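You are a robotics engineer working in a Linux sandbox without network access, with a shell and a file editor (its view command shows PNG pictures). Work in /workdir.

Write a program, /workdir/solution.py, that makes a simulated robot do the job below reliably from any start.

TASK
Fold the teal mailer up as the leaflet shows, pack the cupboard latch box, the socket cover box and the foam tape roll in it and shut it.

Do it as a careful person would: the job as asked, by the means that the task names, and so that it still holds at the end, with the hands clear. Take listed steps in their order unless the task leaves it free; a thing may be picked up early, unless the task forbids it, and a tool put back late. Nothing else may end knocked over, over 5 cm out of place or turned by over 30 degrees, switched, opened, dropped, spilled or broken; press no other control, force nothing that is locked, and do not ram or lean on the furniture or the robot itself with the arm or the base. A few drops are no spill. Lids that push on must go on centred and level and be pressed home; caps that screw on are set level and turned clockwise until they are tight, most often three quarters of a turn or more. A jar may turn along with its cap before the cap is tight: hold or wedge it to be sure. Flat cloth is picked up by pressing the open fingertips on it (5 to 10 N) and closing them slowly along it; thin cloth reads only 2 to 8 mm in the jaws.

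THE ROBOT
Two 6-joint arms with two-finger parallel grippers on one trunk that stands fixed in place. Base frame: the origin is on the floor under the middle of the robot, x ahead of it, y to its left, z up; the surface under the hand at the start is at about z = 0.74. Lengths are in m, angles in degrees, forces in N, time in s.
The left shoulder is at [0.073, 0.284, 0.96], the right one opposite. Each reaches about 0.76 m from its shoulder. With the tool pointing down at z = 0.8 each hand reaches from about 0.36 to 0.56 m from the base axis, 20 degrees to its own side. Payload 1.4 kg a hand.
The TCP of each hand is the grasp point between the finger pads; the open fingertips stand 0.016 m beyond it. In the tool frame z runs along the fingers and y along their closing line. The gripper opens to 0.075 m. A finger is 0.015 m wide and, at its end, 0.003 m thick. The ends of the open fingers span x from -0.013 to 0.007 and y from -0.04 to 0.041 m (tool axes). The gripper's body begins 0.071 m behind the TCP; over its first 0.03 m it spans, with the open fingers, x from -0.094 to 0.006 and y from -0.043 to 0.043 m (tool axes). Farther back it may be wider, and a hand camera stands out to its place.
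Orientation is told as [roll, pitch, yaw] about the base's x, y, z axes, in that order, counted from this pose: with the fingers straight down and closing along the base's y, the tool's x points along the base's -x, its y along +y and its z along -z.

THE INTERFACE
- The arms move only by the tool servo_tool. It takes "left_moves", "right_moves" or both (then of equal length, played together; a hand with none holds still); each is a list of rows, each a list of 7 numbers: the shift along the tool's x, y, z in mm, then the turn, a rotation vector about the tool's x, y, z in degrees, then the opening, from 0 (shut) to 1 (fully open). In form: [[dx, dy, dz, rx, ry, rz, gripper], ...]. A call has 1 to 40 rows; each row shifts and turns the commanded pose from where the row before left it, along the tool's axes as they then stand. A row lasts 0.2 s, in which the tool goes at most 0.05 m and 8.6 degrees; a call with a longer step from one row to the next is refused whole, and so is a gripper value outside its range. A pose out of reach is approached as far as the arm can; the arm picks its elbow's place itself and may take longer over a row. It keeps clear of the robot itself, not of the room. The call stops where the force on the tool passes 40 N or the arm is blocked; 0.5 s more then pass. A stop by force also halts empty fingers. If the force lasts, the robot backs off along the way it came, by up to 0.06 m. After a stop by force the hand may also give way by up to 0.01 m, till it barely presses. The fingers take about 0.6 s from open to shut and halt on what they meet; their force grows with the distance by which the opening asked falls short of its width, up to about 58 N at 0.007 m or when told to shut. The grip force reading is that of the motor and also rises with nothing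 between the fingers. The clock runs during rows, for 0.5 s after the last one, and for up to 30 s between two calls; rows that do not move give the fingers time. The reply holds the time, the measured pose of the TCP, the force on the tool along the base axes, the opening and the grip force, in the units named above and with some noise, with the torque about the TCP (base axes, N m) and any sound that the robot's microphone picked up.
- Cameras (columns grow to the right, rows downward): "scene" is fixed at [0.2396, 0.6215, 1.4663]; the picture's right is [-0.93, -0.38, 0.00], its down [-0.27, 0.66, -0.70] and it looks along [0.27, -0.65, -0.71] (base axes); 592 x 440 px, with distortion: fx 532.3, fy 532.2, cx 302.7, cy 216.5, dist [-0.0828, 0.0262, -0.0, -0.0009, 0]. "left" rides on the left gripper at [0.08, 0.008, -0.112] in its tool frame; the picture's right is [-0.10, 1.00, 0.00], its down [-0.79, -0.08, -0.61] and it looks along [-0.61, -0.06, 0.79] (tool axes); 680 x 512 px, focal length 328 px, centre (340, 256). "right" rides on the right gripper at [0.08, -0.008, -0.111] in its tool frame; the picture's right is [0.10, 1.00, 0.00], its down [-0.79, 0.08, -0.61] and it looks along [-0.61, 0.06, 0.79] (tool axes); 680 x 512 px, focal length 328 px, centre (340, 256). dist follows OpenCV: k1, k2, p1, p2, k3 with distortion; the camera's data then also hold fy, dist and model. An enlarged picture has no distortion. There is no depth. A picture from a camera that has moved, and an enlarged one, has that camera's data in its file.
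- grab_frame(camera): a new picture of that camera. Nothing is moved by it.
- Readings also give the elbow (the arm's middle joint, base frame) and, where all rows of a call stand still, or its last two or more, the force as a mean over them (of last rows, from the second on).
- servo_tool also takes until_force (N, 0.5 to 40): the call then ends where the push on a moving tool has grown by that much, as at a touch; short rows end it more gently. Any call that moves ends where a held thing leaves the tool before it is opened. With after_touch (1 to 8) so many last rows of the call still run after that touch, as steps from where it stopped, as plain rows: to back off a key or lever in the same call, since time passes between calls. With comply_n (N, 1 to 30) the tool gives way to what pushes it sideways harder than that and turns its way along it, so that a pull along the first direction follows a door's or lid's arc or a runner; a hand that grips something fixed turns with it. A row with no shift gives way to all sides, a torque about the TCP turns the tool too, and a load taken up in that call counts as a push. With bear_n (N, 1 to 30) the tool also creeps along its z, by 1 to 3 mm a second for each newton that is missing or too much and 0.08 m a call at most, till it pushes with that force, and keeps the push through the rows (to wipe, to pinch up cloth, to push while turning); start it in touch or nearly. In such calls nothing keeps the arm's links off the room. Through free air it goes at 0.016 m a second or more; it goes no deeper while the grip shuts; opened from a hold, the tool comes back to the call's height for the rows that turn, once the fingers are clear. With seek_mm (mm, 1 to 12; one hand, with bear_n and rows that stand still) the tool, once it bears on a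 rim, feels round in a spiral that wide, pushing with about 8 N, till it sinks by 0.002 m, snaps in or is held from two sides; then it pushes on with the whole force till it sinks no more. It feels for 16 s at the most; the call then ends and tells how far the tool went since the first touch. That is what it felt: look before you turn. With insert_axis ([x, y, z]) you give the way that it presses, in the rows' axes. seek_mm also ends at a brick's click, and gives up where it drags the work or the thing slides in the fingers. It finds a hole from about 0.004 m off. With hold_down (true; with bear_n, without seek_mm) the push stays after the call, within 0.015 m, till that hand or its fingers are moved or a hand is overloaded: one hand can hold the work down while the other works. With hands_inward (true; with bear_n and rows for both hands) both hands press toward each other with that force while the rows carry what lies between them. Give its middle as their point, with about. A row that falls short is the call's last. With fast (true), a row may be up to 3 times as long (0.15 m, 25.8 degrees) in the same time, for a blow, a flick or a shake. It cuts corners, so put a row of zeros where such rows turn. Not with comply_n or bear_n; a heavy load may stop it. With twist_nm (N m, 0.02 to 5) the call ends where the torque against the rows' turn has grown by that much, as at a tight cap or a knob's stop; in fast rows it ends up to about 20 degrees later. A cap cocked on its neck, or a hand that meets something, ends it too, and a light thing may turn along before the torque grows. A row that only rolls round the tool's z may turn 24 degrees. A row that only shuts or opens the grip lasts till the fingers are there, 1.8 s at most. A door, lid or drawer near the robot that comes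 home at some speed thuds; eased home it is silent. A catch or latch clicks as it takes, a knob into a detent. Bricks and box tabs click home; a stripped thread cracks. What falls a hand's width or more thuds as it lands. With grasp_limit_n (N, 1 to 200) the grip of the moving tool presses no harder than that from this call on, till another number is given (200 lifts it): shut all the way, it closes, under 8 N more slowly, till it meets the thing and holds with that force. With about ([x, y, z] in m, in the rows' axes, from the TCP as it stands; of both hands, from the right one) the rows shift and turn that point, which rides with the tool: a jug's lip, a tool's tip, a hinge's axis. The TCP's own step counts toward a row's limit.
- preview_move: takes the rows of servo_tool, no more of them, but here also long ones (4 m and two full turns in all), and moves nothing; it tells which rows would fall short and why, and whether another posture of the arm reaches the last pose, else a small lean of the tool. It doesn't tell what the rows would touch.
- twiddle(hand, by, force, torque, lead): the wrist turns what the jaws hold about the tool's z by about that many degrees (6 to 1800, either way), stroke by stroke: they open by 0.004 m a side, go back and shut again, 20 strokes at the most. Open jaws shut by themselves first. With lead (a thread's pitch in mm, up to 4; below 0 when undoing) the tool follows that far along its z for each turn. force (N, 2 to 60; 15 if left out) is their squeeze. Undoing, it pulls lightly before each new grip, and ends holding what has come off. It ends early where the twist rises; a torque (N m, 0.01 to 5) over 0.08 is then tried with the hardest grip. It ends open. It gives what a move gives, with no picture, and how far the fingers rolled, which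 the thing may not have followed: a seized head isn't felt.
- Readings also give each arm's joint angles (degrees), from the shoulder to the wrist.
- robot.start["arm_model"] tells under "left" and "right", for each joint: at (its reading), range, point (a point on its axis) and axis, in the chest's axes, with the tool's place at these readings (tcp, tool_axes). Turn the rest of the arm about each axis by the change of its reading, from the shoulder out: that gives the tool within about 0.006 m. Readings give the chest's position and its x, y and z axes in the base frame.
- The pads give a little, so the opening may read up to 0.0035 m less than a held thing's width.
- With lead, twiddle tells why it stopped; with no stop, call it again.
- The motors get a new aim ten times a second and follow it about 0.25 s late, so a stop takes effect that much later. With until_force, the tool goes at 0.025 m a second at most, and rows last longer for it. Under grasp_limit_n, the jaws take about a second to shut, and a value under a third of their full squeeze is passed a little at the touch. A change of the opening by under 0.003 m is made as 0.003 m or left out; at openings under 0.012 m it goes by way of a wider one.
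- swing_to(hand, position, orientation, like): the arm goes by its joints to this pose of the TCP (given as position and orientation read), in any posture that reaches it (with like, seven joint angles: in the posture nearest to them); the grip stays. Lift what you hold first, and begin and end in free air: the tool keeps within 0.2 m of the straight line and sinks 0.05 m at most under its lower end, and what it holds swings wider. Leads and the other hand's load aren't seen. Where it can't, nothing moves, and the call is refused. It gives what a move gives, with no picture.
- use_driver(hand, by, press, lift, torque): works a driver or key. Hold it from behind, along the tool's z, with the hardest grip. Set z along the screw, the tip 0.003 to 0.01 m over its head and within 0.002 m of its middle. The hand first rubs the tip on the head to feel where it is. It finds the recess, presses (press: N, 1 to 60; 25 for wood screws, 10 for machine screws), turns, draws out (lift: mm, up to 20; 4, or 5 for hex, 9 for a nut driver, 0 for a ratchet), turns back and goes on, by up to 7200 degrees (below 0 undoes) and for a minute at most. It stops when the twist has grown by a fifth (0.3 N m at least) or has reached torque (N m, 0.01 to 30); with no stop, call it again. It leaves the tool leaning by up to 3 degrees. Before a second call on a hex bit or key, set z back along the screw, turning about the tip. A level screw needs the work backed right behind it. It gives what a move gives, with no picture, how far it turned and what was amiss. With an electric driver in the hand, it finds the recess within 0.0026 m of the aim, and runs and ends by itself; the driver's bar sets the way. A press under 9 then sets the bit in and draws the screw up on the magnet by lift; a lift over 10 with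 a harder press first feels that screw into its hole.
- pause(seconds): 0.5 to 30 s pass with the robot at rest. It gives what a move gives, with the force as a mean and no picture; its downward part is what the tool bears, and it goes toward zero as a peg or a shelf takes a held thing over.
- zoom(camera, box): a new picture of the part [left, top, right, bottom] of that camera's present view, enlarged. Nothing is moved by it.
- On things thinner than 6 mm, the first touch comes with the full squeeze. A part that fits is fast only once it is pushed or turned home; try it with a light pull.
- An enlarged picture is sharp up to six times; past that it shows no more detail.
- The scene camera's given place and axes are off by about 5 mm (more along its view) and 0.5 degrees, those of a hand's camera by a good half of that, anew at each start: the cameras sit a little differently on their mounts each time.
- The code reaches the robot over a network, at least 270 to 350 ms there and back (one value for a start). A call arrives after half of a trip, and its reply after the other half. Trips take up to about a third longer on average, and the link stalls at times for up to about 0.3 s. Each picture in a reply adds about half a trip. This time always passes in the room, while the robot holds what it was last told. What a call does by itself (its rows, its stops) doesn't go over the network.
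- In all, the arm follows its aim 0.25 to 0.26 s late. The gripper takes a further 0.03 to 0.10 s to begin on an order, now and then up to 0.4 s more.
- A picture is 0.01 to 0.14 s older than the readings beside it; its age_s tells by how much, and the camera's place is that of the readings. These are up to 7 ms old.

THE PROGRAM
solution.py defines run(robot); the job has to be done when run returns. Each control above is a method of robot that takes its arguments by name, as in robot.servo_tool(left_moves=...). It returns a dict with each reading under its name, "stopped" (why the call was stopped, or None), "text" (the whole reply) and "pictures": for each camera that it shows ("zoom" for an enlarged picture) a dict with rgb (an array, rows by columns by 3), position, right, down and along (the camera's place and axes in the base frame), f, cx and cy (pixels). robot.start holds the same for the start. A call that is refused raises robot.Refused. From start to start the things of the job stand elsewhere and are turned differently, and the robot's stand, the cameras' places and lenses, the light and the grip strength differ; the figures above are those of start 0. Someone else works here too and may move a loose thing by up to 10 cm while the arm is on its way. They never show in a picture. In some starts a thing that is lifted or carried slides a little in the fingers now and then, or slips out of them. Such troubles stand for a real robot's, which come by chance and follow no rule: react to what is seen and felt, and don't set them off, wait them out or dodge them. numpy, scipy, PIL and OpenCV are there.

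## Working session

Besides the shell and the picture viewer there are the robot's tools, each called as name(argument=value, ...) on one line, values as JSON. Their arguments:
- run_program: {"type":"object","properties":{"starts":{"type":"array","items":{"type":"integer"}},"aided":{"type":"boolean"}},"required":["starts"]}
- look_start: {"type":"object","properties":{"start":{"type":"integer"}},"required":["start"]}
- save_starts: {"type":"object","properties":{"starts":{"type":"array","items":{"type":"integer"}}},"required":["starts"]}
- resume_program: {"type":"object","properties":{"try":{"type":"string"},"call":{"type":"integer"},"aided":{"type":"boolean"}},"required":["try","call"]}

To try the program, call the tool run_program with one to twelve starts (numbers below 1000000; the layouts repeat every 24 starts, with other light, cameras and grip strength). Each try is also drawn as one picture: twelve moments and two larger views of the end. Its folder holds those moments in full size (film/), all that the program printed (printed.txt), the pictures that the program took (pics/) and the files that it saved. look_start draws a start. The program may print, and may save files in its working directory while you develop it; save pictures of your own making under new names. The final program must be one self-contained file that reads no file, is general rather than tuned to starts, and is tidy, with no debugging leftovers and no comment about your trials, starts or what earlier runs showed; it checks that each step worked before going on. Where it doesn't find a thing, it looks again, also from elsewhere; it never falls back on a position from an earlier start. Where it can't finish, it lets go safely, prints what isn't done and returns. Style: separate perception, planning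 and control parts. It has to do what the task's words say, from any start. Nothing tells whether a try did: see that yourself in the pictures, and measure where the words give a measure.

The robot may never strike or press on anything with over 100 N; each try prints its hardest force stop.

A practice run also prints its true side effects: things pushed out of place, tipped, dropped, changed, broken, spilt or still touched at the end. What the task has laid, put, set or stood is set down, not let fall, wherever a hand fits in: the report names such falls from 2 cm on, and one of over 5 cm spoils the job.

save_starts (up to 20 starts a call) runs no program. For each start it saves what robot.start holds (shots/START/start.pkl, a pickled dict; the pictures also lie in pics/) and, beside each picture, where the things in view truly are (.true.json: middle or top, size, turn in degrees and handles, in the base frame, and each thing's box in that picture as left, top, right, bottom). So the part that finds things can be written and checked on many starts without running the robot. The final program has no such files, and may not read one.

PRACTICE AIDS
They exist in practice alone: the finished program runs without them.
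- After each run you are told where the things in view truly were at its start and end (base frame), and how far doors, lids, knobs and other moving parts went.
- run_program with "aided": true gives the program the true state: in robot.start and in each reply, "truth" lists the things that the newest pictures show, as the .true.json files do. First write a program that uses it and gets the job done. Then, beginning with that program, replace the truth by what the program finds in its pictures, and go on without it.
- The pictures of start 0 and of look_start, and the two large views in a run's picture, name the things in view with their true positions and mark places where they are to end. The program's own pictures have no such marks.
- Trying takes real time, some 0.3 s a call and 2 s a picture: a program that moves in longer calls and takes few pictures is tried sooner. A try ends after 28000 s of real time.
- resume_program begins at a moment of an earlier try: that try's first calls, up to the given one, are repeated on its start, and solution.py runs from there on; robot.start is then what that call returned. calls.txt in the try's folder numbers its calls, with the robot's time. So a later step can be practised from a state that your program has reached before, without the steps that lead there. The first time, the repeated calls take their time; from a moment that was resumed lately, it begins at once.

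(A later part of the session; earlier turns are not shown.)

```bash
cd /workdir && wc -l src/*.py && cat src/job.py
```

```text
   274 src/ctl.py
   174 src/geo.py
   887 src/job.py
   167 src/model.py
   313 src/moves.py
   177 src/plan.py
   146 src/push.py
   454 src/see.py
  2592 total


# ======================================================================= the job


class Survey:
    """Getting to know the robot's errors and the table."""

    def __init__(self, rig):
        self.rig, self.room = rig, rig.room

    def first_sight(self):
        for attempt in range(3):
            views = [self.rig.view("scene")] + [self.rig.view(hand) for hand in HANDS if attempt]
            blank = find_blank(views)
            if blank:
                return Fit(views[:1], blank, FLAT_DOUBT).mailer, views[0]
            for hand in HANDS:
                self.rig.travel(hand, for_hand(hand, pose(lean(-20, -20 - 10 * attempt, 15), (370, 250, 940))))
        raise Trouble("the flat mailer is not to be seen")

    def calibrate(self):
        """Find the joints' offsets and the cameras' true mounts from views of the flat blank."""
        rig = self.rig
        rig.rest()
        blank, scene = self.first_sight()
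        self.room.mailer = blank
        located = locate_camera(scene, blank)
        shots = [("scene", lambda *_: scene.frame, *located)] if located else []
        for hand in HANDS:
            arm = rig[hand]
            postures = viewpoints(arm, apply(blank.place, (15, 0, 0)), self.room, rig.obstacle(hand), (215, 290), 25)
            for angles in varied_tour(postures, arm.posture, 10):
                with suppress(OutOfReach):
                    rig.swing(hand, angles, 0)
                view = rig.view(hand)
                located = locate_camera(view, blank)
                if located:
                    shots.append((hand, arm.camera_model(), *located))
            if sum(shot[0] == hand for shot in shots) < 5:
                raise Trouble(f"the {hand} camera has too few good views of the mailer")
            rig.rest(hand)
        place, errors, misfits = calibrate(shots, blank)
        if np.median(misfits) > 2.5:
            raise Trouble("the views of the mailer do not agree")
        self.room.mailer = blank.at(place)
        for camera, (offsets, shift, mount) in errors.items():
            rig.mounts[camera] = mount
            if camera in HANDS:
                rig[camera].correct(offsets, shift)

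    def side_views(self, hand):
        """Views of the table on one side, each from another place."""
        for tool in (pose(lean(0, 0, 20), (440, 330, 950)), pose(lean(-70, 0, 10), (420, 250, 930)), pose(lean(0, 15, 5), (330, 400, 930))):
            self.rig.travel(hand, for_hand(hand, tool), OPEN)
            yield self.rig.view(hand)

    def map_table(self, items):
        views = [self.rig.view("scene")] + [view for hand in HANDS for view in self.side_views(hand)]
        self.room.table = Table(views, self.room.mailer)
        for item in items:
            item.place = find_item(item, views, self.room.table.margin(plan_points(0)) > -10)
            if item.place is None:
                self.search(item)

    def search(self, item):
        """Look for a thing all over the table, beginning on the side where it was last seen."""
        where, views = self.room.table.margin(plan_points(0)) > -10, [self.rig.view("scene")]
        for hand in HANDS[::-1] if item.place is not None and item.place[1, 3] < 0 else HANDS:
            self.rig.rest(other(hand))
            views += self.side_views(hand)
            self.rig.travel(hand, for_hand(hand, pose(lean(-20, -30, 15), (370, 250, 950))))
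            views.append(self.rig.view(hand))
            place = find_item(item, views, where)
            if place is not None:
                item.place = place
                return
        raise Trouble(f"the {item.name} is not to be seen")


WORK_X = 405.0  # both hands reach all round the mailer when its middle lies this far ahead


def stay(*push):
    """The hand keeps its aim and pushes with this force."""
    return Waypoint(None, push)


class Bench:
    """The mailer as it was last seen, and moves that are given in its frame for the left hand."""

    def __init__(self, rig):
        self.rig, self.room = rig, rig.room
        self.creased, self.spans, self.holds, self.upset = set(), {}, {}, False

    @property
    def mailer(self):
        return self.room.mailer

    def expect(self, folds):
        """Folds that are about to change, each with its least, likeliest and greatest angle."""
        self.room.mailer = self.mailer.but({key: angles[1] for key, angles in folds.items()})
        self.spans.update({key: angles[::2] for key, angles in folds.items()})
        self.creased.update(folds)

    def settle(self, folds):
        """Folds that are locked at a right angle from now on."""
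        self.room.mailer = self.mailer.but(dict.fromkeys(folds, 90))
        self.spans = {key: span for key, span in self.spans.items() if key not in folds}
        self.creased.difference_update(folds)

    def doubt(self):
        folds = [30 if key in self.spans else 5 if key in self.creased else 0.7 for key in list(PANELS)[1:]]
        return np.array([*((4, 4, 2) if self.holds else (12, 12, 6)), *folds], float)

    def more_views(self, hand):
        """Ever more views of the mailer; for the later ones a hand that is free goes elsewhere."""
        middle = apply(self.mailer.place, (20, 0, 40))
        yield self.rig.view(hand)
        yield self.rig.view("scene", (middle, 300))
        if other(hand) not in self.holds:
            yield self.rig.view(other(hand))
        if hand not in self.holds:
            arm = self.rig[hand]
            postures = viewpoints(arm, middle, self.room, self.rig.obstacle(hand), (260, 330), 40)
            for angles in varied_tour(postures, arm.posture, 3) if postures else ():
                with suppress(OutOfReach):
                    self.rig.swing(hand, angles)
                yield self.rig.view(hand)

    def look(self, hand, least=2):
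        """Update the mailer from at least so many views, the first of them by this hand's camera."""
        views = []
        for view in self.more_views(hand):
            views.append(view)
            fit = len(views) >= least and track(views, self.mailer, self.doubt(), self.spans)
            if fit:
                self.room.mailer, self.spans = fit.mailer, {}
                return
        raise Trouble("the mailer is not to be made out")

    def placed(self, hand, point):
        place = self.mailer.place
        tool = self.rig[hand].aim if point.tool is None else place @ for_hand(hand, point.tool)
        return point._replace(tool=tool, push=place[:3, :3] @ (np.array(point.push) * (1, SIDES[hand], 1)))

    def play(self, paths, step=15.0, rest=0):
        self.rig.move({hand: [self.placed(hand, point) for point in path] for hand, path in paths.items()}, step, rest)

    def go(self, hand, point):
        self.free(hand)
        point = self.placed(hand, point)
        self.rig.travel(hand, point.tool, point.opening)

    def approach(self, hand, point):
        """Go to where a piece of work begins, and take a last look from there."""
        self.go(hand, point)
        self.look(hand, least=1)
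        if gap(self.rig[hand].aim, self.placed(hand, point).tool)[0] > 15:
            self.go(hand, point)

    def press(self, hand, points, force, most, slack=5.0):
        """Follow waypoints whose push of 1 N is scaled to what it takes to keep up with them."""
        arm = self.rig[hand]
        for point in points:
            point = self.placed(hand, point)
            for _ in range(3):
                self.rig.move({hand: [point._replace(push=force * point.push)]}, step=8)
                lag, spent = arm.lag @ point.push, force >= most
                force = np.clip(force + 0.8 * lag / arm.give(point.push), 0, most)
                if lag < slack or spent:
                    break

    def clear(self, *hands):
        for hand in hands or HANDS:
            self.free(hand)
            self.rig.rest(hand)

    def hold(self, hand, kind, force=None):
        """Press the mailer onto the table."""
        path = HOLDS[kind]
        bearing = path[-1] if force is None else path[-1]._replace(push=(0, 0, -force))
        if self.holds.get(hand) != kind:
            self.clear(other(hand))
            self.approach(hand, path[0])
            self.play({hand: path[:-2]}, step=25)
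            self.holds[hand] = kind
            self.play({hand: [path[-2], bearing]}, step=5, rest=1)
        elif abs(self.rig[hand].push[2] - bearing.push[2]) > 1 and not self.rig[hand].adrift:
            self.play({hand: [stay(*bearing.push)]})

    def pinch(self, hand, kind, tool_for, opening, retreat, down=0.0):
        """Take a panel between the fingers."""
        if self.holds.get(hand) != (kind, opening, retreat):
            self.approach(hand, Waypoint(backed(tool_for(self.mailer), retreat), opening=opening))
            self.play({hand: [Waypoint(backed(tool_for(self.mailer), distance)) for distance in (retreat, 0)]})
            self.holds[hand] = (kind, opening, retreat)
            self.rig.grip(hand, 0, 40)
            if down:
                self.play({hand: [stay(0, 0, -down)]})

    def free(self, hand):
        """End a hold."""
        kind, tool = self.holds.pop(hand, None), self.rig[hand].aim
        if kind in HOLDS:
            self.rig.move({hand: [tool, shifted(tool, (0, 0, 18)), self.placed(hand, HOLDS[kind][0]).tool]}, step=25)
        elif kind:
            self.rig.move({hand: [tool]})
            self.rig.grip(hand, kind[1])
            self.rig.move({hand: [backed(tool, kind[2])]}, step=20)

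    def draw_back(self, hand):
        """Take the force off, let go of the card and leave along the fingers."""
        arm = self.rig[hand]
        if self.mailer and gap(arm.tool, standby(hand))[0] > 30 and self.mailer.distance(np.vstack(arm.parts())) < 90:
            tool = arm.tool
            self.rig.move({hand: [tool]})
            if arm.width > 1.5:
                self.rig.grip(hand, min(OPEN, arm.width + 25))
            self.rig.move({hand: [shifted(backed(tool, 70), (0, 0, 5))]}, step=15)

    def back_off(self):
        """After a mishap both hands leave the mailer as well as they can, one that holds it last."""
        for hand in sorted(HANDS, key=self.holds.__contains__):
            with suppress(Trouble):
                if hand in self.holds:
                    self.free(hand)
                else:
                    self.draw_back(hand)
            with suppress(Trouble):
                self.rig.rest(hand)

    def recover(self):
        """Back off and find the mailer again, from either side."""
        self.upset = True
        self.back_off()
        try:
            self.look("left", least=3)
        except Trouble:
            self.back_off()
            self.look("right", least=4)

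    def ensure(self, what, done, action, tries=3):
        """Repeat an action (it is told the number of the attempt) until its result is seen."""
        for attempt in range(tries):
            if done():
                return
            try:
                action(attempt)
            except Trouble:
                self.recover()
        if not done():
            raise Trouble(f"could not {what}")

    def carry(self, goal, distance, angle):
        """Slide the mailer to a place by its front wall."""
        def reach(hand, pinch):
            def reachable(place):
                return all(posture_for(self.rig[hand], backed(place @ pinch, retreat)) is not None for retreat in (0, 75))

            return list(takewhile(reachable, [between(self.mailer.place, goal, share) for share in np.linspace(0, 1, 21)]))

        def slide(_):
            hand, index = max(product(HANDS, (0, 1)), key=lambda pair: len(reach(pair[0], wall_pinches(self.mailer)[pair[1]])))
            self.clear(other(hand))
            self.approach(hand, Waypoint(for_hand(hand, backed(wall_pinches(self.mailer)[index], 75)), opening=45))
            pinch = wall_pinches(self.mailer)[index]
            places = reach(hand, pinch)
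            if len(places) < 2:
                raise Trouble("the front wall is out of reach")
            self.rig.move({hand: [backed(places[0] @ pinch, 60), places[0] @ pinch]}, step=15)
            self.rig.grip(hand, 0, 15)
            self.room.mailer = self.mailer.at(places[-1])
            self.rig.move({hand: [shifted(place @ pinch, (0, 0, 3)) for place in places[::2]] + [places[-1] @ pinch]}, step=15)
            self.rig.grip(hand, 40)
            self.rig.move({hand: [backed(places[-1] @ pinch, 75)]}, step=20)
            self.look(hand)

        self.ensure("slide the mailer to its place", lambda: np.all(np.less(gap(self.mailer.place, goal), (distance, angle))),
                    slide, tries=5)

    def centre(self):
        """Bring the mailer back before the robot if it has been pushed away; after a mishap, more exactly."""
        self.carry(on_table(WORK_X, 0, 0), *((10, 3.5) if self.upset else (18, 6)))
        self.upset = False

    def lean_lid_back(self, hand, goal, expected):
        self.approach(hand, open_lid(self.mailer, goal)[0][0])
        way_in, bend, way_out = open_lid(self.mailer, goal)
        self.play({hand: way_in})
        self.expect({"lid": (-10, expected, self.mailer["lid"] + 10)})
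        self.play({hand: bend}, step=10)
        self.rig.wait(6)
        self.play({hand: way_out})
        self.look(hand)


class Handler:
    """Picking the things up and setting them down."""

    def __init__(self, bench, survey):
        self.bench, self.survey, self.rig, self.room = bench, survey, bench.rig, bench.room
        self.items, self.packed, self.taken_at = packing_list(), [], None

    def others(self, item):
        return [thing for thing in self.items if thing is not item] + [self.room.mailer]

    def hand_for(self, item):
        return "left" if item.place[1, 3] > 0 else "right"

    def grasp_for(self, item, loose):
        return choose_grasp(self.rig[self.hand_for(item)], item, item.place, self.others(item), loose)

    def sight(self, item, hand, radius=150.0):
        """Update a thing's place from this hand's camera; False if it is not near where it was."""
        view, level = self.rig.view(hand), item.place[2, 3] - TABLE_Z
        seen = find_item(item, [view], np.linalg.norm(plan_points(level) - item.place[:3, 3], axis=2) < radius, level)
        if seen is not None:
            turns = round((heading(item.place) - heading(seen)) / 180)
            item.place = fit_item(item, view, seen @ pose(turn("z", 0 if item.round else 180 * turns)))
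        return seen is not None

    def hover(self, item, loose):
        """Bring a hand close over a thing, wherever it has got to; returns the hand and the grasp."""
        for _ in range(6):
            hand, grasp = self.hand_for(item), self.grasp_for(item, loose)
            if grasp is None:
                raise Trouble(f"the {item.name} is out of reach")
< truncated lines 339-570 >
..."Bend a wall far enough over that it springs back to nearly upright."""
        bench, hands = self.bench, (hand, other(hand))
        way_in, both, alone, way_out = (dict(zip(hands, part)) for part in overfold(yaw, 161))

        def bend(_):
            bench.carry(self.work_place(-30 * SIDES[self.lid_hand], 93 * SIDES[self.lid_hand]), 50, 12)
            for each in hands:
                if gap(self.rig[each].aim, bench.placed(each, way_in[each][0]).tool)[0] > 30:
                    bench.go(each, way_in[each][0]._replace(tool=backed(way_in[each][0].tool, 50)))
            bench.play(way_in, step=20)
            bench.expect({"back": (50, 84, 100), "front": (50, 84 if wall == "front" else 78, 100)})
            bench.creased.update(f"{side} {wall} ear" for side in SIDES)
            bench.play(both, step=10)
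            bench.play(alone, step=8)
            self.rig.wait(8)
            bench.play(way_out, step=12)
            self.overfolded.add(wall)
            bench.look(hand, least=3)

        bench.ensure(f"set the {wall} wall upright", lambda: wall in self.overfolded and self.mailer[wall] > 79, bend, tries=4)

    def set_walls(self):
        self.set_wall("back", self.lid_hand, BACK)
        self.set_wall("front", other(self.lid_hand), FRONT)
        for hand in HANDS:
            self.rig.move({hand: [backed(self.rig[hand].aim, 50)]})

    def face_robot(self):
        self.bench.carry(self.work_place(0, 0), 20, 10)
        self.bench.carry(on_table(WORK_X, 0, 0), 10, 3)

    def fold_ears(self, hands=HANDS[::-1]):
        """An ear that stands out ever so little catches the side wall, so each has to stay a little too far in."""
        bench = self.bench
        for hand, wall in product(hands, ("front", "back")):
            name = f"{hand} {wall} ear"

            def fold(attempt):
                top = (151 if wall == "front" else 159) + 4 * attempt
                bench.centre()
                bench.hold(other(hand), "inside")
                bench.approach(hand, fold_ear(self.mailer, wall, top)[0][0])
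                way_in, sweep, way_out = fold_ear(self.mailer, wall, top)
                bench.play({hand: way_in}, step=25)
                bench.expect({name: (-25, 97, 125), wall: (50, self.mailer[wall] - 5, 95)})
                bench.play({hand: sweep}, step=10)
                self.rig.wait(8)
                bench.play({hand: way_out})
                bench.look(hand)

            bench.ensure(f"fold the {name} in", lambda: self.mailer[name] > 93, fold)

    def straighten_walls(self, hand):
        """The ears of a wall that leans outward stand too high for the side wall's top to close over them."""
        bench = self.bench
        for wall, least in product(("back", "front"), (81, 78, 75)):
            if self.mailer[wall] < least:
                bench.hold(other(hand), "inside", 22)
                way_in, nudge, way_out = straighten(self.mailer, wall)
                bench.go(hand, way_in[0])
                bench.play({hand: way_in[1:]}, step=25)
                bench.expect({wall: (50, 84, 100)})
                bench.play({hand: nudge}, step=8, rest=2)
                bench.play({hand: way_out})
                bench.look(hand)


class SideWall:
    """One side wall goes up, and its top and inner wall are rolled in until their two tabs click into the slots."""

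    def __init__(self, folder, hand, clicks):
        self.folder, self.bench, self.rig, self.hand, self.clicks = folder, folder.bench, folder.rig, hand, clicks
        self.outer, self.top, self.inner = (f"{hand} {part}" for part in ("outer", "top", "inner"))

    @property
    def mailer(self):
        return self.bench.mailer

    @property
    def rolled(self):
        return self.mailer[self.top] + self.mailer[self.inner]

    @property
    def slope(self):
        """Of the strip's free edge over its hinge on the base."""
        _, out, height = on_panel(self.mailer, self.inner, (0, SIDES[self.hand] * STRIP_END, 0))[0]
        return np.degrees(np.arctan2(height, abs(out) - HALF_Y))

    def locked(self):
        return self.rig.clicks >= self.clicks

    def lift(self, attempt):
        bench, hand = self.bench, self.hand
        way_in, lift, way_out = lift_strip((0, 12, -12)[attempt % 3])
        bench.hold(other(hand), "inside")
        bench.approach(hand, way_in[0])
        bench.play({hand: way_in}, step=20)
        bench.expect({self.outer: (0, 1, 30), self.inner: (0, 15, 30)})
        bench.play({hand: lift}, step=8, rest=10)
        bench.play({hand: way_out}, step=18)

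    def swing(self):
        bench, hand = self.bench, self.hand
        bench.hold(other(hand), "inside", 20)
        way_in, swing, way_out = swing_strip(self.slope)
        bench.go(hand, way_in[0])
        bench.expect({self.outer: (0, 38, 75)})
        bench.play({hand: way_in}, step=10)
        self.rig.grip(hand, 0, 25)
        bench.play({hand: swing}, step=12, rest=10)
        bench.play({hand: way_out}, step=15)

    def coax(self):
        """Tabs that drag on the base are eased over it by a light pinch that slides upward."""
        bench, hand, arm = self.bench, self.hand, self.rig[self.hand]
        for _ in range(3):
            if arm.width > 14 and not self.locked():
                self.rig.grip(hand, arm.width + 4)
                bench.play({hand: [press_strip(arm.opening, above=8)]}, step=6)
                self.rig.grip(hand, 6, 8)
                bench.play({hand: [press_strip(6, above=32)]}, step=4, rest=3)

    def seat(self):
        """The jaws squeeze and give way under the palm's pressure until the tabs find their slots."""
        for opening, force in ((12, 0), (12, 26), (3, 26), (12, 26), (12, 0), (3, 0), (3, 18), (12, 28), (3, 28), (14, 28)):
            if not self.locked():
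                self.rig.grip(self.hand, opening)
                self.bench.play({self.hand: [press_strip(opening, force)]}, step=6, rest=2)
        self.bench.play({self.hand: [press_strip(self.rig[self.hand].opening)]})

    def lock(self):
        for _ in range(3):
            if not self.locked():
                self.coax()
                self.seat()
        self.rig.grip(self.hand, 40)
        self.rig.move({self.hand: [backed(self.rig[self.hand].aim, 110)]}, step=15)

    def roll(self):
        bench, hand, rolled, outer = self.bench, self.hand, self.rolled, self.mailer[self.outer]
        if rolled > 160 and outer > 80:
            way_in, roll = [moved_by(press_strip(45, above=above), (0, 14, 0)) for above in (85, 12)], []
        else:
            way_in, roll = (raise_strip if rolled < ROLLED_BEFORE else straddle_strip)(outer), roll_strip(rolled)
        bench.hold(other(hand), "inside", 20)
        bench.go(hand, way_in[0])
        bench.expect({self.outer: (30, 88, 100), self.top: (10, 85, 110), self.inner: (20, 95, 110)})
        bench.play({hand: way_in}, step=14)
        bench.play({hand: roll + [press_strip(7, above=12)]}, step=7, rest=4)
        self.lock()

    def make_way(self):
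        """Ears that stand out and a lid whose wing leans over the side wall would stop the strip."""
        if self.mailer[self.outer] < 13 and self.rolled < 45:
            self.folder.fold_ears([self.hand])
            self.folder.straighten_walls(self.hand)
        back_is_locked = self.rig.clicks >= 2
        if back_is_locked and self.rolled < 160 and self.mailer["back"] + self.mailer["lid"] > 93.5:
            self.bench.hold(other(self.hand), "inside", 20)
            self.bench.lean_lid_back(self.hand, -4, 2)

    def advance(self, attempt):
        """The next piece of work, as the strip stands."""
        self.bench.centre()
        self.make_way()
        if self.slope < 4 and self.rolled < ROLLED_BEFORE:
            self.lift(attempt)
        elif self.mailer[self.outer] < 28 and self.rolled < ROLLED_BEFORE:
            self.swing()
        else:
            self.roll()
        self.note_lock()
        self.bench.look(self.hand)

    def note_lock(self):
        if self.locked():
            self.bench.settle([self.outer, self.top, self.inner, f"{self.hand} front ear", f"{self.hand} back ear"])

    def make(self):
        self.bench.ensure(f"lock the {self.hand} side wall", self.locked, self.advance, tries=7)
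        self.note_lock()


class Closer:
    """The leaflet's last two steps."""

    def __init__(self, bench):
        self.bench, self.rig, self.room = bench, bench.rig, bench.room

    @property
    def mailer(self):
        return self.room.mailer

    def fold_flap(self):
        bench = self.bench

        def fold(attempt):
            top = 108 + 6 * attempt
            bench.centre()
            bench.pinch("right", "lid", lid_pinch, 60, 95)
            bench.approach("left", moved_by(behind_flap(self.mailer, 0, 20), (0, 0, 40)))
            bench.play({"left": [moved_by(behind_flap(self.mailer, 0, off), (0, 0, 0)) for off in (20, 0)]})
            bench.expect({"flap": (0, 58, 100)})
            bench.press("left", [behind_flap(self.mailer, angle) for angle in np.linspace(15, top, 10)], 3.5, 9)
            way_out = [moved_by(behind_flap(self.mailer, angle), (0, 0, 0)) for angle in (top - 15, top - 35, 40)]
            bench.play({"left": way_out + [moved_by(way_out[-1], (0, 90, 20))]})
            bench.look("left")

        bench.ensure("fold the tuck flap", lambda: self.mailer["flap"] > 48, fold)

    def fold_wings(self):
        bench = self.bench
        for hand in HANDS:
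            name = f"{hand} wing"

            def fold(attempt):
                bench.centre()
                if hand == "left":
                    bench.pinch("right", "lid", lid_pinch, 60, 95)
                else:
                    bench.pinch("left", "flap", flap_pinch, 40, 60, down=6)
                bench.approach(hand, fold_wing(self.mailer, 168)[0][0])
                way_in, sweep, way_out = fold_wing(self.mailer, 168 + 3 * attempt)
                bench.play({hand: way_in})
                bench.expect({name: (0, 99, 130)})
                bench.play({hand: sweep}, step=8)
                self.rig.wait(7)
                bench.play({hand: way_out}, step=12)
                bench.look(hand)

            bench.ensure(f"fold the {name}", lambda: self.mailer[name] > 91, fold)

    def press_lid(self, hand, radius, angles):
        bench = self.bench
        bench.expect({"lid": (30, 88, 95), "flap": (40, 90, 110), "left wing": (40, 92, 110), "right wing": (40, 92, 110)})
        bench.press(hand, [on_lid(self.mailer, angle, radius) for angle in angles], 3, 12, slack=3)
        self.rig.wait(10)
        tool = self.rig[hand].aim
        self.rig.move({hand: [tool, shifted(tool, (0, 0, 15)), shifted(tool, (0, 0, 70))]}, step=8)

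    def tuck(self, hand):
        """The jaws keep the flap bent sharply inward while they bring the lid down, so that it passes the front wall."""
        bench = self.bench
        bench.approach(hand, moved_by(astride_lid(self.mailer, self.mailer["lid"], self.mailer["flap"], 0, 60), (0, 0, 20)))
        mailer, lid, flap = self.mailer, self.mailer["lid"], self.mailer["flap"]
        bench.expect({"lid": (0, 50, 95), "flap": (30, 65, 110)})
        bench.play({hand: [astride_lid(mailer, lid, angle, force, 55)
                           for angle, force in zip(np.linspace(flap, 114, 6), np.linspace(0, 5.5, 6))]}, step=6, rest=2)
        path = [astride_lid(mailer, angle, 114, 5.5) for angle in (12, 20, 28, 34, 40, 45, 50, 54, 58, 62) if angle > lid]
        bench.play({hand: path}, step=5, rest=1)
        rear = apply(inverse(lid_frame(mailer, 62)) @ path[-1].tool, (0, path[-1].opening / 2, TIP))[2] - WALL - CARD / 2
        self.press_lid(hand, rear, (64, 68, 73, 78, 84, 90))

    def is_tucked(self):
        """Whether the flap's edge and both wings are inside the walls."""
        edge = on_panel(self.mailer, "flap", (LID_END, 0, 0))[0]
        return edge[0] > -HALF_X - 8 and edge[2] < WALL and all(self.mailer[f"{side} wing"] > 78 for side in SIDES)

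    def shut(self):
        bench, hand = self.bench, "right"

        def advance(_):
            if self.mailer["lid"] < 32:
                self.fold_flap()
                self.fold_wings()
            bench.centre()
            bench.hold("left", "on the side wall")
            if self.mailer["lid"] < 32:
                self.tuck(hand)
            elif self.is_tucked():
                bench.approach(hand, moved_by(on_lid(self.mailer, self.mailer["lid"], 85), (0, 0, 30)))
                self.press_lid(hand, 85, np.linspace(self.mailer["lid"], 90, 4))
            else:
                bench.lean_lid_back(hand, -12, 18)
            bench.look(hand, least=3)

        bench.ensure("shut the lid", lambda: self.mailer["lid"] > 84 and self.is_tucked(), advance, tries=7)
        bench.clear()


class Job:
    def __init__(self, robot):
        self.rig = Rig(robot, Room())
        self.survey, self.bench = Survey(self.rig), Bench(self.rig)
        self.handler, self.folder, self.closer = Handler(self.bench, self.survey), Folder(self.bench), Closer(self.bench)

    def steps(self):
        survey, handler, folder, closer = self.survey, self.handler, self.folder, self.closer
        return [("find the mailer", survey.calibrate),
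                ("find the things", lambda: survey.map_table(handler.items)),
                ("set the things aside", handler.clear_table),
                ("lay the blank sideways", lambda: folder.lay_sideways(handler.items)),
                ("raise the front wall", folder.raise_front),
                ("raise the back wall", folder.raise_back),
                ("set both walls upright", folder.set_walls),
                ("turn the mailer to the front", folder.face_robot),
                ("fold the four ears in", folder.fold_ears),
                ("roll the left side wall", SideWall(folder, "left", clicks=2).make),
                ("roll the right side wall", SideWall(folder, "right", clicks=4).make),
                ("pack the things", handler.pack),
                ("fold the tuck flap", closer.fold_flap),
                ("fold the lid's wings", closer.fold_wings),
                ("shut the lid", closer.shut)]

    def attempt(self, step):
        """A step that has given up gets one more chance from a fresh look."""
        try:
            step()
        except Trouble:
            self.bench.back_off()
            if self.rig.room.table:
                self.bench.recover()
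            step()

    def carry_out(self):
        steps = self.steps()
        for index, (_, step) in enumerate(steps):
            try:
                self.attempt(step)
            except Trouble as trouble:
                self.bench.back_off()
                print(f"Stopped: {trouble}. Not done: {'; '.join(what for what, _ in steps[index:])}.")
                return
        print("The mailer is folded, packed and shut.")


def run(robot):
    Job(robot).carry_out()
```

```bash
cd /workdir && cat src/ctl.py && cat dev/wrap.py
```

```text
# ======================================================================= control

STIFFNESS = np.array([80, 80, 80, 10, 10, 10.0])  # of the joints, N m per radian


class Arm:
    """What is known of one arm. 'Read' poses are the motors', the others are corrected."""

    def __init__(self, start, hand):
        self.hand = hand
        self.kinematics = Kinematics(start, hand)
        self.offsets, self.shift = np.zeros(6), np.zeros(3)
        self.opening, self.contact, self.load = OPEN, np.array(FINGERTIPS), np.zeros((0, 3))
        self.update(start)
        self.resync()
        self.adrift = False
        self.camera = inverse(self.read) @ camera_frame(start["pictures"][hand])

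    def update(self, reply):
        rotation = Rotation.from_euler("xyz", reply[f"{self.hand}_orientation"], degrees=True).as_matrix()
        self.angles = np.array(reply[f"{self.hand}_joint angles"])[Kinematics.USED]
        self.width = 1000 * reply[f"{self.hand}_width"]
        self.note(pose(rotation @ FINGERS_DOWN, 1000 * np.array(reply[f"{self.hand}_position"])))

    def note(self, read):
        self.read = shifted(read, self.shift)
        self.angles = self.kinematics.solve(self.read, self.angles)[0]

    def base_shift(self, offsets, shift):
        """The arm's shift in all: the robot reads its tool's place nearly right in front of the shoulder."""
        forward, ahead = self.kinematics.forward, np.array([0, 20, 90, 70, 90, 0.0])
        return shift + forward(ahead)[:3, 3] - forward(ahead + offsets)[:3, 3]

    def camera_model(self):
        """The camera's present pose as it depends on the arm's errors."""
        angles = self.angles
        return lambda offsets, shift: shifted(self.kinematics.forward(angles + offsets), self.base_shift(offsets, shift)) @ self.camera

    def correct(self, offsets, shift):
        self.offsets, self.shift = offsets, self.base_shift(offsets, shift)
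        self.kinematics.move_base(self.shift)
        self.read, self.command = shifted(self.read, self.shift), shifted(self.command, self.shift)
        self.aim = self.kinematics.forward(self.posture + offsets)

    def resync(self):
        """Take the place where the arm has got to as its command, which the robot's own may miss by a little."""
        self.command, self.aim, self.posture, self.push, self.adrift = self.read, self.tool, self.angles, np.zeros(3), True

    @property
    def tool(self):
        return self.kinematics.forward(self.angles + self.offsets)

    @property
    def lag(self):
        """How far the fingertips are short of their aim."""
        return apply(self.aim, FINGERTIPS) - apply(self.tool, FINGERTIPS)

    def parts(self):
        tool, joints, _ = self.kinematics.chain(self.angles + self.offsets)
        return hand_parts(tool, self.width) + link_parts(joints)

    def levers(self, angles):
        """Motion of the point that pushes, in m for a radian of each joint."""
        tool, points, axes = self.kinematics.chain(angles)
        return np.cross(axes, apply(tool, self.contact) - points) / 1000

    def give(self, direction):
        """How many mm the fingertips yield to a newton along a direction."""
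        return 1000 * ((self.levers(self.angles + self.offsets) @ direction) ** 2 / STIFFNESS).sum()

    def aim_at(self, goal, push, opening, contact):
        """Command the pose that takes the tool to a corrected one, with a point of it pushing with a force."""
        angles, miss = self.kinematics.solve(goal, self.posture + self.offsets)
        if miss > 12:
            raise OutOfReach(f"a pose is out of the {self.hand} arm's reach")
        self.posture, self.aim, self.push, self.opening, self.contact = angles - self.offsets, goal, push, opening, contact
        self.command = self.kinematics.forward(self.posture + np.degrees(self.levers(angles) @ push / STIFFNESS))
        return self.command, opening

    def commands_to(self, point, count):
        tool, now = self.aim, (self.push, self.opening, self.contact)
        then = (point.push, self.opening if point.opening is None else point.opening, point.contact)
        return [self.aim_at(between(tool, point.tool, share), *(a + share * (b - a) for a, b in zip(now, then)))
                for share in np.linspace(0, 1, count + 1)[1:]]

    def rows_needed(self, point, step):
        """The last few mm down to the table are taken slowly."""
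        distance, angle = gap(self.aim, point.tool)
        now, then = (np.vstack(hand_parts(tool, self.opening)[:2])[:, 2].min() - TABLE_Z for tool in (self.aim, point.tool))
        pushing = np.linalg.norm(point.push - self.push) / 3
        return int(np.ceil(max(1, distance / step, pushing + max(angle / 7, (now - then) / 3 * (then < 4)))))


def servo_rows(commands):
    """Rows that lead from the first of these (pose, opening) pairs through the others."""
    steps = [(inverse(before) @ after, opening) for (before, _), (after, opening) in zip(commands, commands[1:])]
    return [[*map(float, step[:3, 3]), *map(float, rotation_vector(step[:3, :3])), float(np.clip(opening / OPEN, 0, 1))]
            for step, opening in steps]


class Rig:
    """Both arms, moved along paths of corrected poses, and the cameras."""

    def __init__(self, robot, room):
        self.robot, self.room = robot, room
        self.arms = {hand: Arm(robot.start, hand) for hand in HANDS}
        self.mounts = {camera: np.eye(4) for camera in (*HANDS, "scene")}
        self.scene = {key: value for key, value in robot.start["pictures"]["scene"].items() if key != "rgb"}
        self.clicks = 0

    def __getitem__(self, hand):
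        return self.arms[hand]

    def take(self, reply):
        for arm in self.arms.values():
            arm.update(reply)
        self.clicks += sum(line.count("click") for line in reply["text"].splitlines() if "heard" in line)
        return reply

    def send(self, rows, **options):
        for first in range(0, len(next(iter(rows.values()))), 40):
            moves = {f"{hand}_moves": part[first:first + 40] for hand, part in rows.items()}
            try:
                reply = self.take(self.robot.servo_tool(**moves, **options))
            except self.robot.Refused:
                reply = None
            if reply and reply["stopped"]:
                for arm in self.arms.values():
                    arm.resync()
                raise Stopped(reply["stopped"])
            if not reply or "out of reach" in reply["text"]:
                for hand in rows:
                    self[hand].resync()
                    self.anchor(hand)
                raise Trouble("a move fell short")

    def anchor(self, hand):
        """Give the command on record as an absolute pose: the rows, which are all relative, then count from it again."""
        arm = self[hand]
        orientation = Rotation.from_matrix(arm.command[:3, :3] @ FINGERS_DOWN.T).as_euler("xyz", degrees=True)
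        try:
            reply = self.robot.swing_to(hand=hand, position=((arm.command[:3, 3] - arm.shift) / 1000).tolist(),
                                        orientation=orientation.tolist(), like=np.insert(arm.posture, 2, 0).tolist())
        except self.robot.Refused:
            reply = None
        arm.adrift = False
        if not reply or self.take(reply)["stopped"]:
            arm.resync()

    def draft(self, paths, step, shares):
        """The arms as they will be after these paths, played with a share of their pushes, and their commands on the way."""
        arms = {hand: copy.copy(self[hand]) for hand in paths}
        commands = {hand: [(arm.command, arm.opening)] for hand, arm in arms.items()}
        for index in range(max(map(len, paths.values()))):
            points = {hand: path[min(index, len(path) - 1)] for hand, path in paths.items()}
            points = {hand: point._replace(push=shares[hand] * np.array(point.push)) for hand, point in points.items()}
            count = max(arms[hand].rows_needed(point, step) for hand, point in points.items())
            for hand, point in points.items():
                commands[hand] += arms[hand].commands_to(point, count)
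        return arms, commands

    def falling_short(self, commands):
        """The hands whose commands the robot would not follow to the end."""
        moves = {f"{hand}_moves": servo_rows(part[:-1:len(part) // 40 + 1] + part[-1:]) for hand, part in commands.items()}
        text = self.robot.preview_move(**moves)["text"]
        return [hand for hand in commands if f"{hand} hand would fall short" in text]

    def follow(self, paths, step, rest=0):
        """A push commands a pose well beyond the real one; it is eased where the robot would not accept that pose."""
        shares = dict.fromkeys(paths, 1.0)
        for _ in range(8):
            arms, commands = self.draft(paths, step, shares)
            short = self.falling_short(commands)
            if not short:
                for hand, arm in arms.items():
                    vars(self[hand]).update(vars(arm), adrift=arm.adrift or shares[hand] < 1)
                return self.send({hand: servo_rows(part + part[-1:] * rest) for hand, part in commands.items()})
            if not any(np.any(point.push) for hand in short for point in paths[hand]):
                break
            shares.update({hand: 0.87 * shares[hand] for hand in short})
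        raise OutOfReach(f"the {short[0]} arm would meet the robot or a joint's end")

    def pushes(self, hands):
        """Paths on which these hands take up again the pushes that a stop would end."""
        return [{hand: [Waypoint(arm.aim, arm.push, None, arm.contact)]}
                for hand, arm in self.arms.items() if hand in hands and np.any(arm.push)]

    def move(self, paths, step=35.0, rest=0):
        """Play paths together (hand: poses or waypoints), at most step mm a row, and then so many still rows.

        The robot stops when card slides out from between the pads or jolts the hand that holds it down;
        that does no harm, so the move then goes on.
        """
        paths = {hand: [point if isinstance(point, Waypoint) else Waypoint(point) for point in path] for hand, path in paths.items()}
        holding = self.pushes(set(HANDS) - set(paths))
        try:
            self.follow(paths, step, rest)
        except Stopped as stop:
            harmless = ["left the tool"] + [f"({hand} hand)" for hold in holding for hand in hold]
            if not any(words in str(stop) for words in harmless) or any(len(arm.load) for arm in self.arms.values()):
                raise
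            for hold in holding:
                self.follow(hold, 8)
            for hand, path in paths.items():
                self[hand].opening = self[hand].width
                paths[hand] = path[int(np.argmin([gap(self[hand].tool, point.tool)[0] for point in path])):]
            self.follow(paths, step, rest)

    def grip(self, hand, opening, limit=200):
        """Move the jaws; if their jolt stops a hand that presses on the card, that hand takes up its push again."""
        holding, rows = self.pushes([other(hand)]) + self.pushes([hand]), {hand: [[0.0] * 6 + [float(opening / OPEN)]]}
        self[hand].opening = opening
        try:
            self.send(rows, grasp_limit_n=limit)
        except Stopped:
            if not holding:
                raise
            for hold in holding:
                self.follow(hold, 8)
            self.send(rows, grasp_limit_n=limit)
        return self[hand].width

    def wait(self, seconds):
        self.take(self.robot.pause(seconds=seconds))

    def obstacle(self, hand):
        """The other arm, as something to measure distances from."""
        return cKDTree(np.vstack(self[other(hand)].parts()))

    def swing(self, hand, angles, opening=None):
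        """Go to a posture through free air."""
        arm = self[hand]
        arm.opening = arm.opening if opening is None else opening
        for route in islice(routes(arm, angles, self.room, self.obstacle(hand)), 12):
            with suppress(OutOfReach):
                self.move({hand: list(map(arm.kinematics.forward, route))}, step=45)
                break
        else:
            raise OutOfReach(f"the {hand} arm finds no way to a pose")
        if arm.adrift or np.any(np.greater(gap(arm.command, arm.read), (6.5, 1.6))):
            self.anchor(hand)

    def travel(self, hand, tool, opening=None):
        angles = posture_for(self[hand], tool, slack=0.5)
        if angles is None:
            raise OutOfReach(f"a pose is out of the {hand} arm's reach")
        self.swing(hand, angles, opening)

    def rest(self, *hands):
        for hand in hands or HANDS:
            if gap(self[hand].aim, standby(hand))[0] > 5:
                self.travel(hand, standby(hand))

    def view(self, camera, around=None):
        """A new view; the scene camera's is enlarged if a point and a radius around it are given."""
        if around:
            local = apply(inverse(camera_frame(self.scene)), around[0])
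            middle = local[:2] / local[2] * self.scene["f"] + (self.scene["cx"], self.scene["cy"])
            half = np.array([1, 0.75]) * around[1] / local[2] * self.scene["f"]
            limit = 2 * np.array([self.scene["cx"], self.scene["cy"]]) - 24
            box = [*np.clip(middle - half, 0, limit - half), *np.clip(middle + half, half, limit)]
            picture = self.robot.zoom(camera=camera, box=[int(edge) for edge in box])["pictures"]["zoom"]
        else:
            picture = self.robot.grab_frame(camera=camera)["pictures"][camera]
        frame, doubt = camera_frame(picture), (1.5, 0.1)
        if camera in HANDS:
            arm = self[camera]
            arm.note(frame @ inverse(arm.camera))
            frame, doubt = arm.tool @ arm.camera, np.array([1.0, 0.25]) * (1 + np.linalg.norm(arm.push) / 6)
        parts = [part for hand, arm in self.arms.items() for index, part in enumerate(arm.parts())
                 if hand != camera or index in SEEN_BY_OWN_CAMERA]
        return View(picture, frame @ self.mounts[camera], doubt, parts)


# ---- dev wrapper
import pickle, base64, time, traceback, zlib, io
np.set_printoptions(linewidth=200, suppress=True, precision=1)
MOCK = globals().get('MOCK', False); FALLBACK = False; LOOKS = []; VIEWS = []; LINES = []; CALLS = {}; PEEK = (); JOB = None
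def say(*a, loud=False):
    line = f"{ROBOT.last['time']:.0f} " + ' '.join(map(str, a)); LINES.append(line)
    if loud or MOCK: print(line)
class Proxy:
    def __init__(self, robot, n=0): self._r = robot; self.n = n; self.start = robot.start; self.Refused = robot.Refused; self.last = robot.start; self.truth = {t['name']: t for t in robot.start.get('truth', [])}; self.fresh = {}
    def __getattr__(self, k):
        f = getattr(self._r, k)
        def g(**a):
            r = f(**a); self.n += 1; self.last = r if 'time' in r else self.last
            if not MOCK and k in ('servo_tool', 'pause', 'swing_to'): CALLS[self.n] = dict(args=a, reply={x: y for x, y in r.items() if x not in ('pictures', 'truth')}, arms=JOB and {h: dict(command=m.command, aim=m.aim, push=m.push, posture=m.posture, shift=m.shift) for h, m in JOB.rig.arms.items()})
            if k in ('grab_frame', 'zoom'):
                T = {t['name']: t for t in r.get('truth', [])}; self.truth.update(T); self.fresh.update(T)
            elif k == 'preview_move' and 'short' in r['text']: say('  preview', self.n, r['text'][:150])
            elif k in ('servo_tool', 'swing_to'):
                extra = [l for l in r.get('text', '').split('\n') if l and not l.startswith(('left_', 'right_', 'left joints', 'right joints', 'chest', 'time', 'stops so far'))]
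                if extra: say('  ~', self.n, ' | '.join(extra)[:200])
            return r
        return g
_vinit = View.__init__
def vinit(self, picture, frame, doubt, parts):
    _vinit(self, picture, frame, doubt, parts); self.id = len(VIEWS)
    VIEWS.append(dict(picture={k: v for k, v in picture.items() if k != 'rgb'}, frame=frame, doubt=doubt, robot_depth=np.float16(self.robot_depth), time=ROBOT.last['time'], n=ROBOT.n))
View.__init__ = vinit
NAMES = {'front wall': 'front', 'back wall': 'back', 'lid': 'lid', 'tuck flap': 'flap'}
def short(n): n = n.replace('teal mailer ', ''); return NAMES.get(n, n.replace(' wall top', ' top').replace(' wall', '').replace(' lid wing', ' wing'))
def abbr(n): return n if ' ' not in n else ''.join(w[0] for w in n.split()).upper()
def true_values(T):
    out = {short(n): t['now'] for n, t in T.items() if 'now' in t and n.startswith('teal')}; m = T.get('teal mailer')
    if m:
        yaw = m['yaw'] + 90; ax = [np.degrees(np.arctan2(t['axis'][1], t['axis'][0])) + d for n, d in (('left outer wall', 0), ('right outer wall', 180), ('front wall', -90), ('back wall', 90)) for t in [T.get('teal mailer ' + n)] if t]
        out.update(x=m['centre'][0] * 1000, y=m['centre'][1] * 1000, yaw=yaw + np.sum([wrap(a - yaw) for a in ax if abs(wrap(a - yaw)) < 2]) / (1 + len(ax)))
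    return out
def fmt(d, p=0): return ' '.join(f'{abbr(k)}={v:.{p}f}' for k, v in d.items())
_look = Bench.look; _Trouble = Trouble.__init__
NT = [0]
class Enough(Exception): pass
def tinit(self, *a):
    _Trouble(self, *a); soft = isinstance(self, OutOfReach) or 'left the tool' in a[0]; NT[0] += 0.3 if soft else 1
    say('TROUBLE', ROBOT.n, a[0].split(';')[0].split(' (the')[0][:90], loud=not soft or MOCK)
    if NT[0] > 6 or ROBOT.last['time'] > 1650: raise Enough()
Trouble.__init__ = tinit
_more = Bench.more_views
def more(self, hand):
    for i, v in enumerate(_more(self, hand)):
        if i == 5 and FALLBACK and ROBOT.fresh: return
        yield v
Bench.more_views = more
def look(self, hand, least=2):
    if MOCK: self.spans = {}; return SNAP(self, hand)
    ROBOT.fresh = {}; rec = dict(step=STEP, first=len(VIEWS), guess=self.mailer.values, doubt=self.doubt(), spans=dict(self.spans), least=least, hand=hand); ok = True; t0 = time.process_time()
    try: _look(self, hand, least)
    except Trouble:
        ok = False
        if not (FALLBACK and ROBOT.fresh): raise
    finally:
        T = true_values(ROBOT.fresh); rec.update(last=len(VIEWS), estimate=self.mailer.values, ok=ok, truth=T, cpu=time.process_time() - t0); LOOKS.append(rec)
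    err = {k: self.mailer[k] - v if k in 'xy' else wrap(self.mailer[k] - v) for k, v in T.items()}
    bad = {k: e for k, e in err.items() if abs(e) > {'x': 4, 'y': 4, 'yaw': 2}.get(k, 4)}
    say(f"look#{len(LOOKS)-1} n{ROBOT.n} {hand[0]}{rec['last']-rec['first']} {rec['cpu']:.1f}s", self.mailer.values[:3].round(), fmt({k: T.get(k, self.mailer[k]) for k in rec['spans']}), *(['ERR', fmt(bad)] if bad else []))
    if FALLBACK and T and (not ok or any(abs(e) > {'x': 8, 'y': 8, 'yaw': 4}.get(k, 7) for k, e in err.items())):
        say('  fallback', loud=False); self.room.mailer = self.mailer.but({k: v for k, v in T.items() if not ok or k in bad}); self.spans = {}
Bench.look = look
_sight = Handler.sight
def sight(self, item, hand, radius=150.0):
    if MOCK: return True
    ROBOT.fresh = {}; ok = _sight(self, item, hand, radius); t = ROBOT.fresh.get(item.name)
    say('sight', f'v{len(VIEWS)-1}', item.name[:6], ok, item.place[:2, 3].round(), round(heading(item.place)), *(['err', (item.place[:2, 3] - np.array(t['centre'][:2]) * 1000).round(), 0 if item.round else round((heading(item.place) - t['yaw'] + 90) % 180 - 90), 'z', t['centre'][2]] if t else []))
    return ok
Handler.sight = sight
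def peek(cam, label='', keys=None):
    ROBOT.fresh = {}; JOB.rig.view(cam, (apply(JOB.rig.room.mailer.place, (20, 0, 60)), 200)) if cam == 'scene' else JOB.rig.view(cam); T = true_values(ROBOT.fresh)
    say(f'  peek v{len(VIEWS)-1}', label, fmt({k: T[k] for k in keys if k in T}, 1) if keys else fmt({k: v for k, v in T.items() if abs(v) > 1.5}))
_grip = Rig.grip
def grip(self, hand, opening, limit=200):
    w = _grip(self, hand, opening, limit)
    if opening == 0 and not MOCK: say('  grip', hand, round(w, 1))
    if PEEK and STEP in PEEK and not MOCK: peek(hand)
    return w
Rig.grip = grip
_anchor = Rig.anchor
def anchor(self, hand):
    a = self[hand]; g = np.round(gap(a.command, a.read), 1); f = a.adrift; _anchor(self, hand); say('  anchor', ROBOT.n, hand[0], f, g, '->', np.round(gap(a.command, a.read), 1), a.adrift)
Rig.anchor = anchor
_move = Rig.move
def move(self, paths, *a, **k):
    _move(self, paths, *a, **k)
    for h in paths:
        lag = self[h].lag
        if np.linalg.norm(lag) > 9 and not MOCK and self.room.mailer:
            I = inverse(self.room.mailer.place); say('  lag', ROBOT.n, h[0], 'at', apply(I @ self[h].aim, (0, 0, TIP)).round(), 'short by', (I[:3, :3] @ lag).round())
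Rig.move = move
class Saver(pickle.Pickler):
    def persistent_id(self, o): return 'ROBOT' if isinstance(o, Proxy) else o.__name__ if isinstance(o, type) and o.__module__ == Job.__module__ and globals().get(o.__name__) is o else None
class Loader(pickle.Unpickler):
    def persistent_load(self, k): return globals()[k]
def checkpoint(job, name):
    if MOCK: return
    job.rig.wait(0.5); b = io.BytesIO(); Saver(b).dump(job)
    pickle.dump(dict(job=b.getvalue(), n=ROBOT.n, time=ROBOT.last['time'], lp=ROBOT.last['left_position'], next=name), open(f'ck_{name}.pkl', 'wb')); say('CK', name, ROBOT.n)
def begin(robot):
    global ROBOT
    if not CKPT: ROBOT = Proxy(robot); return Job(ROBOT), 0
    ck = min(pickle.loads(zlib.decompress(base64.b64decode(CKPT))), key=lambda c: abs(c['time'] - robot.start['time']) + 100 * np.abs(np.array(c['lp']) - robot.start['left_position']).sum())
    ROBOT = Proxy(robot, ck['n']); job = Loader(io.BytesIO(ck['job'])).load(); job.rig.take(robot.start)
    for a in job.rig.arms.values(): vars(a).setdefault('contact', np.array(FINGERTIPS))
    return job, ck['next']
def steps(robot, last=99, before=None, after=None):
    global STEP, JOB
    job, first = begin(robot); JOB = job
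    if MOCK: first = PREPARE(job, first)
    try:
        for STEP, (what, step) in list(enumerate(job.steps()))[first:last + 1]:
            say('==', STEP, what)
            if before: before(job, STEP)
            job.attempt(step); checkpoint(job, STEP + 1)
            if STEP == 0 and 'teal mailer' in ROBOT.truth: T = true_values(ROBOT.truth); say('blank err', [round(float(wrap(job.rig.room.mailer[k] - T[k])), 1) for k in ('x', 'y', 'yaw')])
        if after: after(job)
        say('DONE', loud=True)
    except Exception as e: say('FAILED in', STEP, '' if isinstance(e, (Trouble, Enough)) else traceback.format_exc()[-700:], loud=True)
    if not MOCK:
        open('log.txt', 'w').write('\n'.join(LINES) + '\n'); pickle.dump(dict(calls=CALLS, views=VIEWS, looks=LOOKS, truth=ROBOT.truth), open('log.pkl', 'wb'))
```

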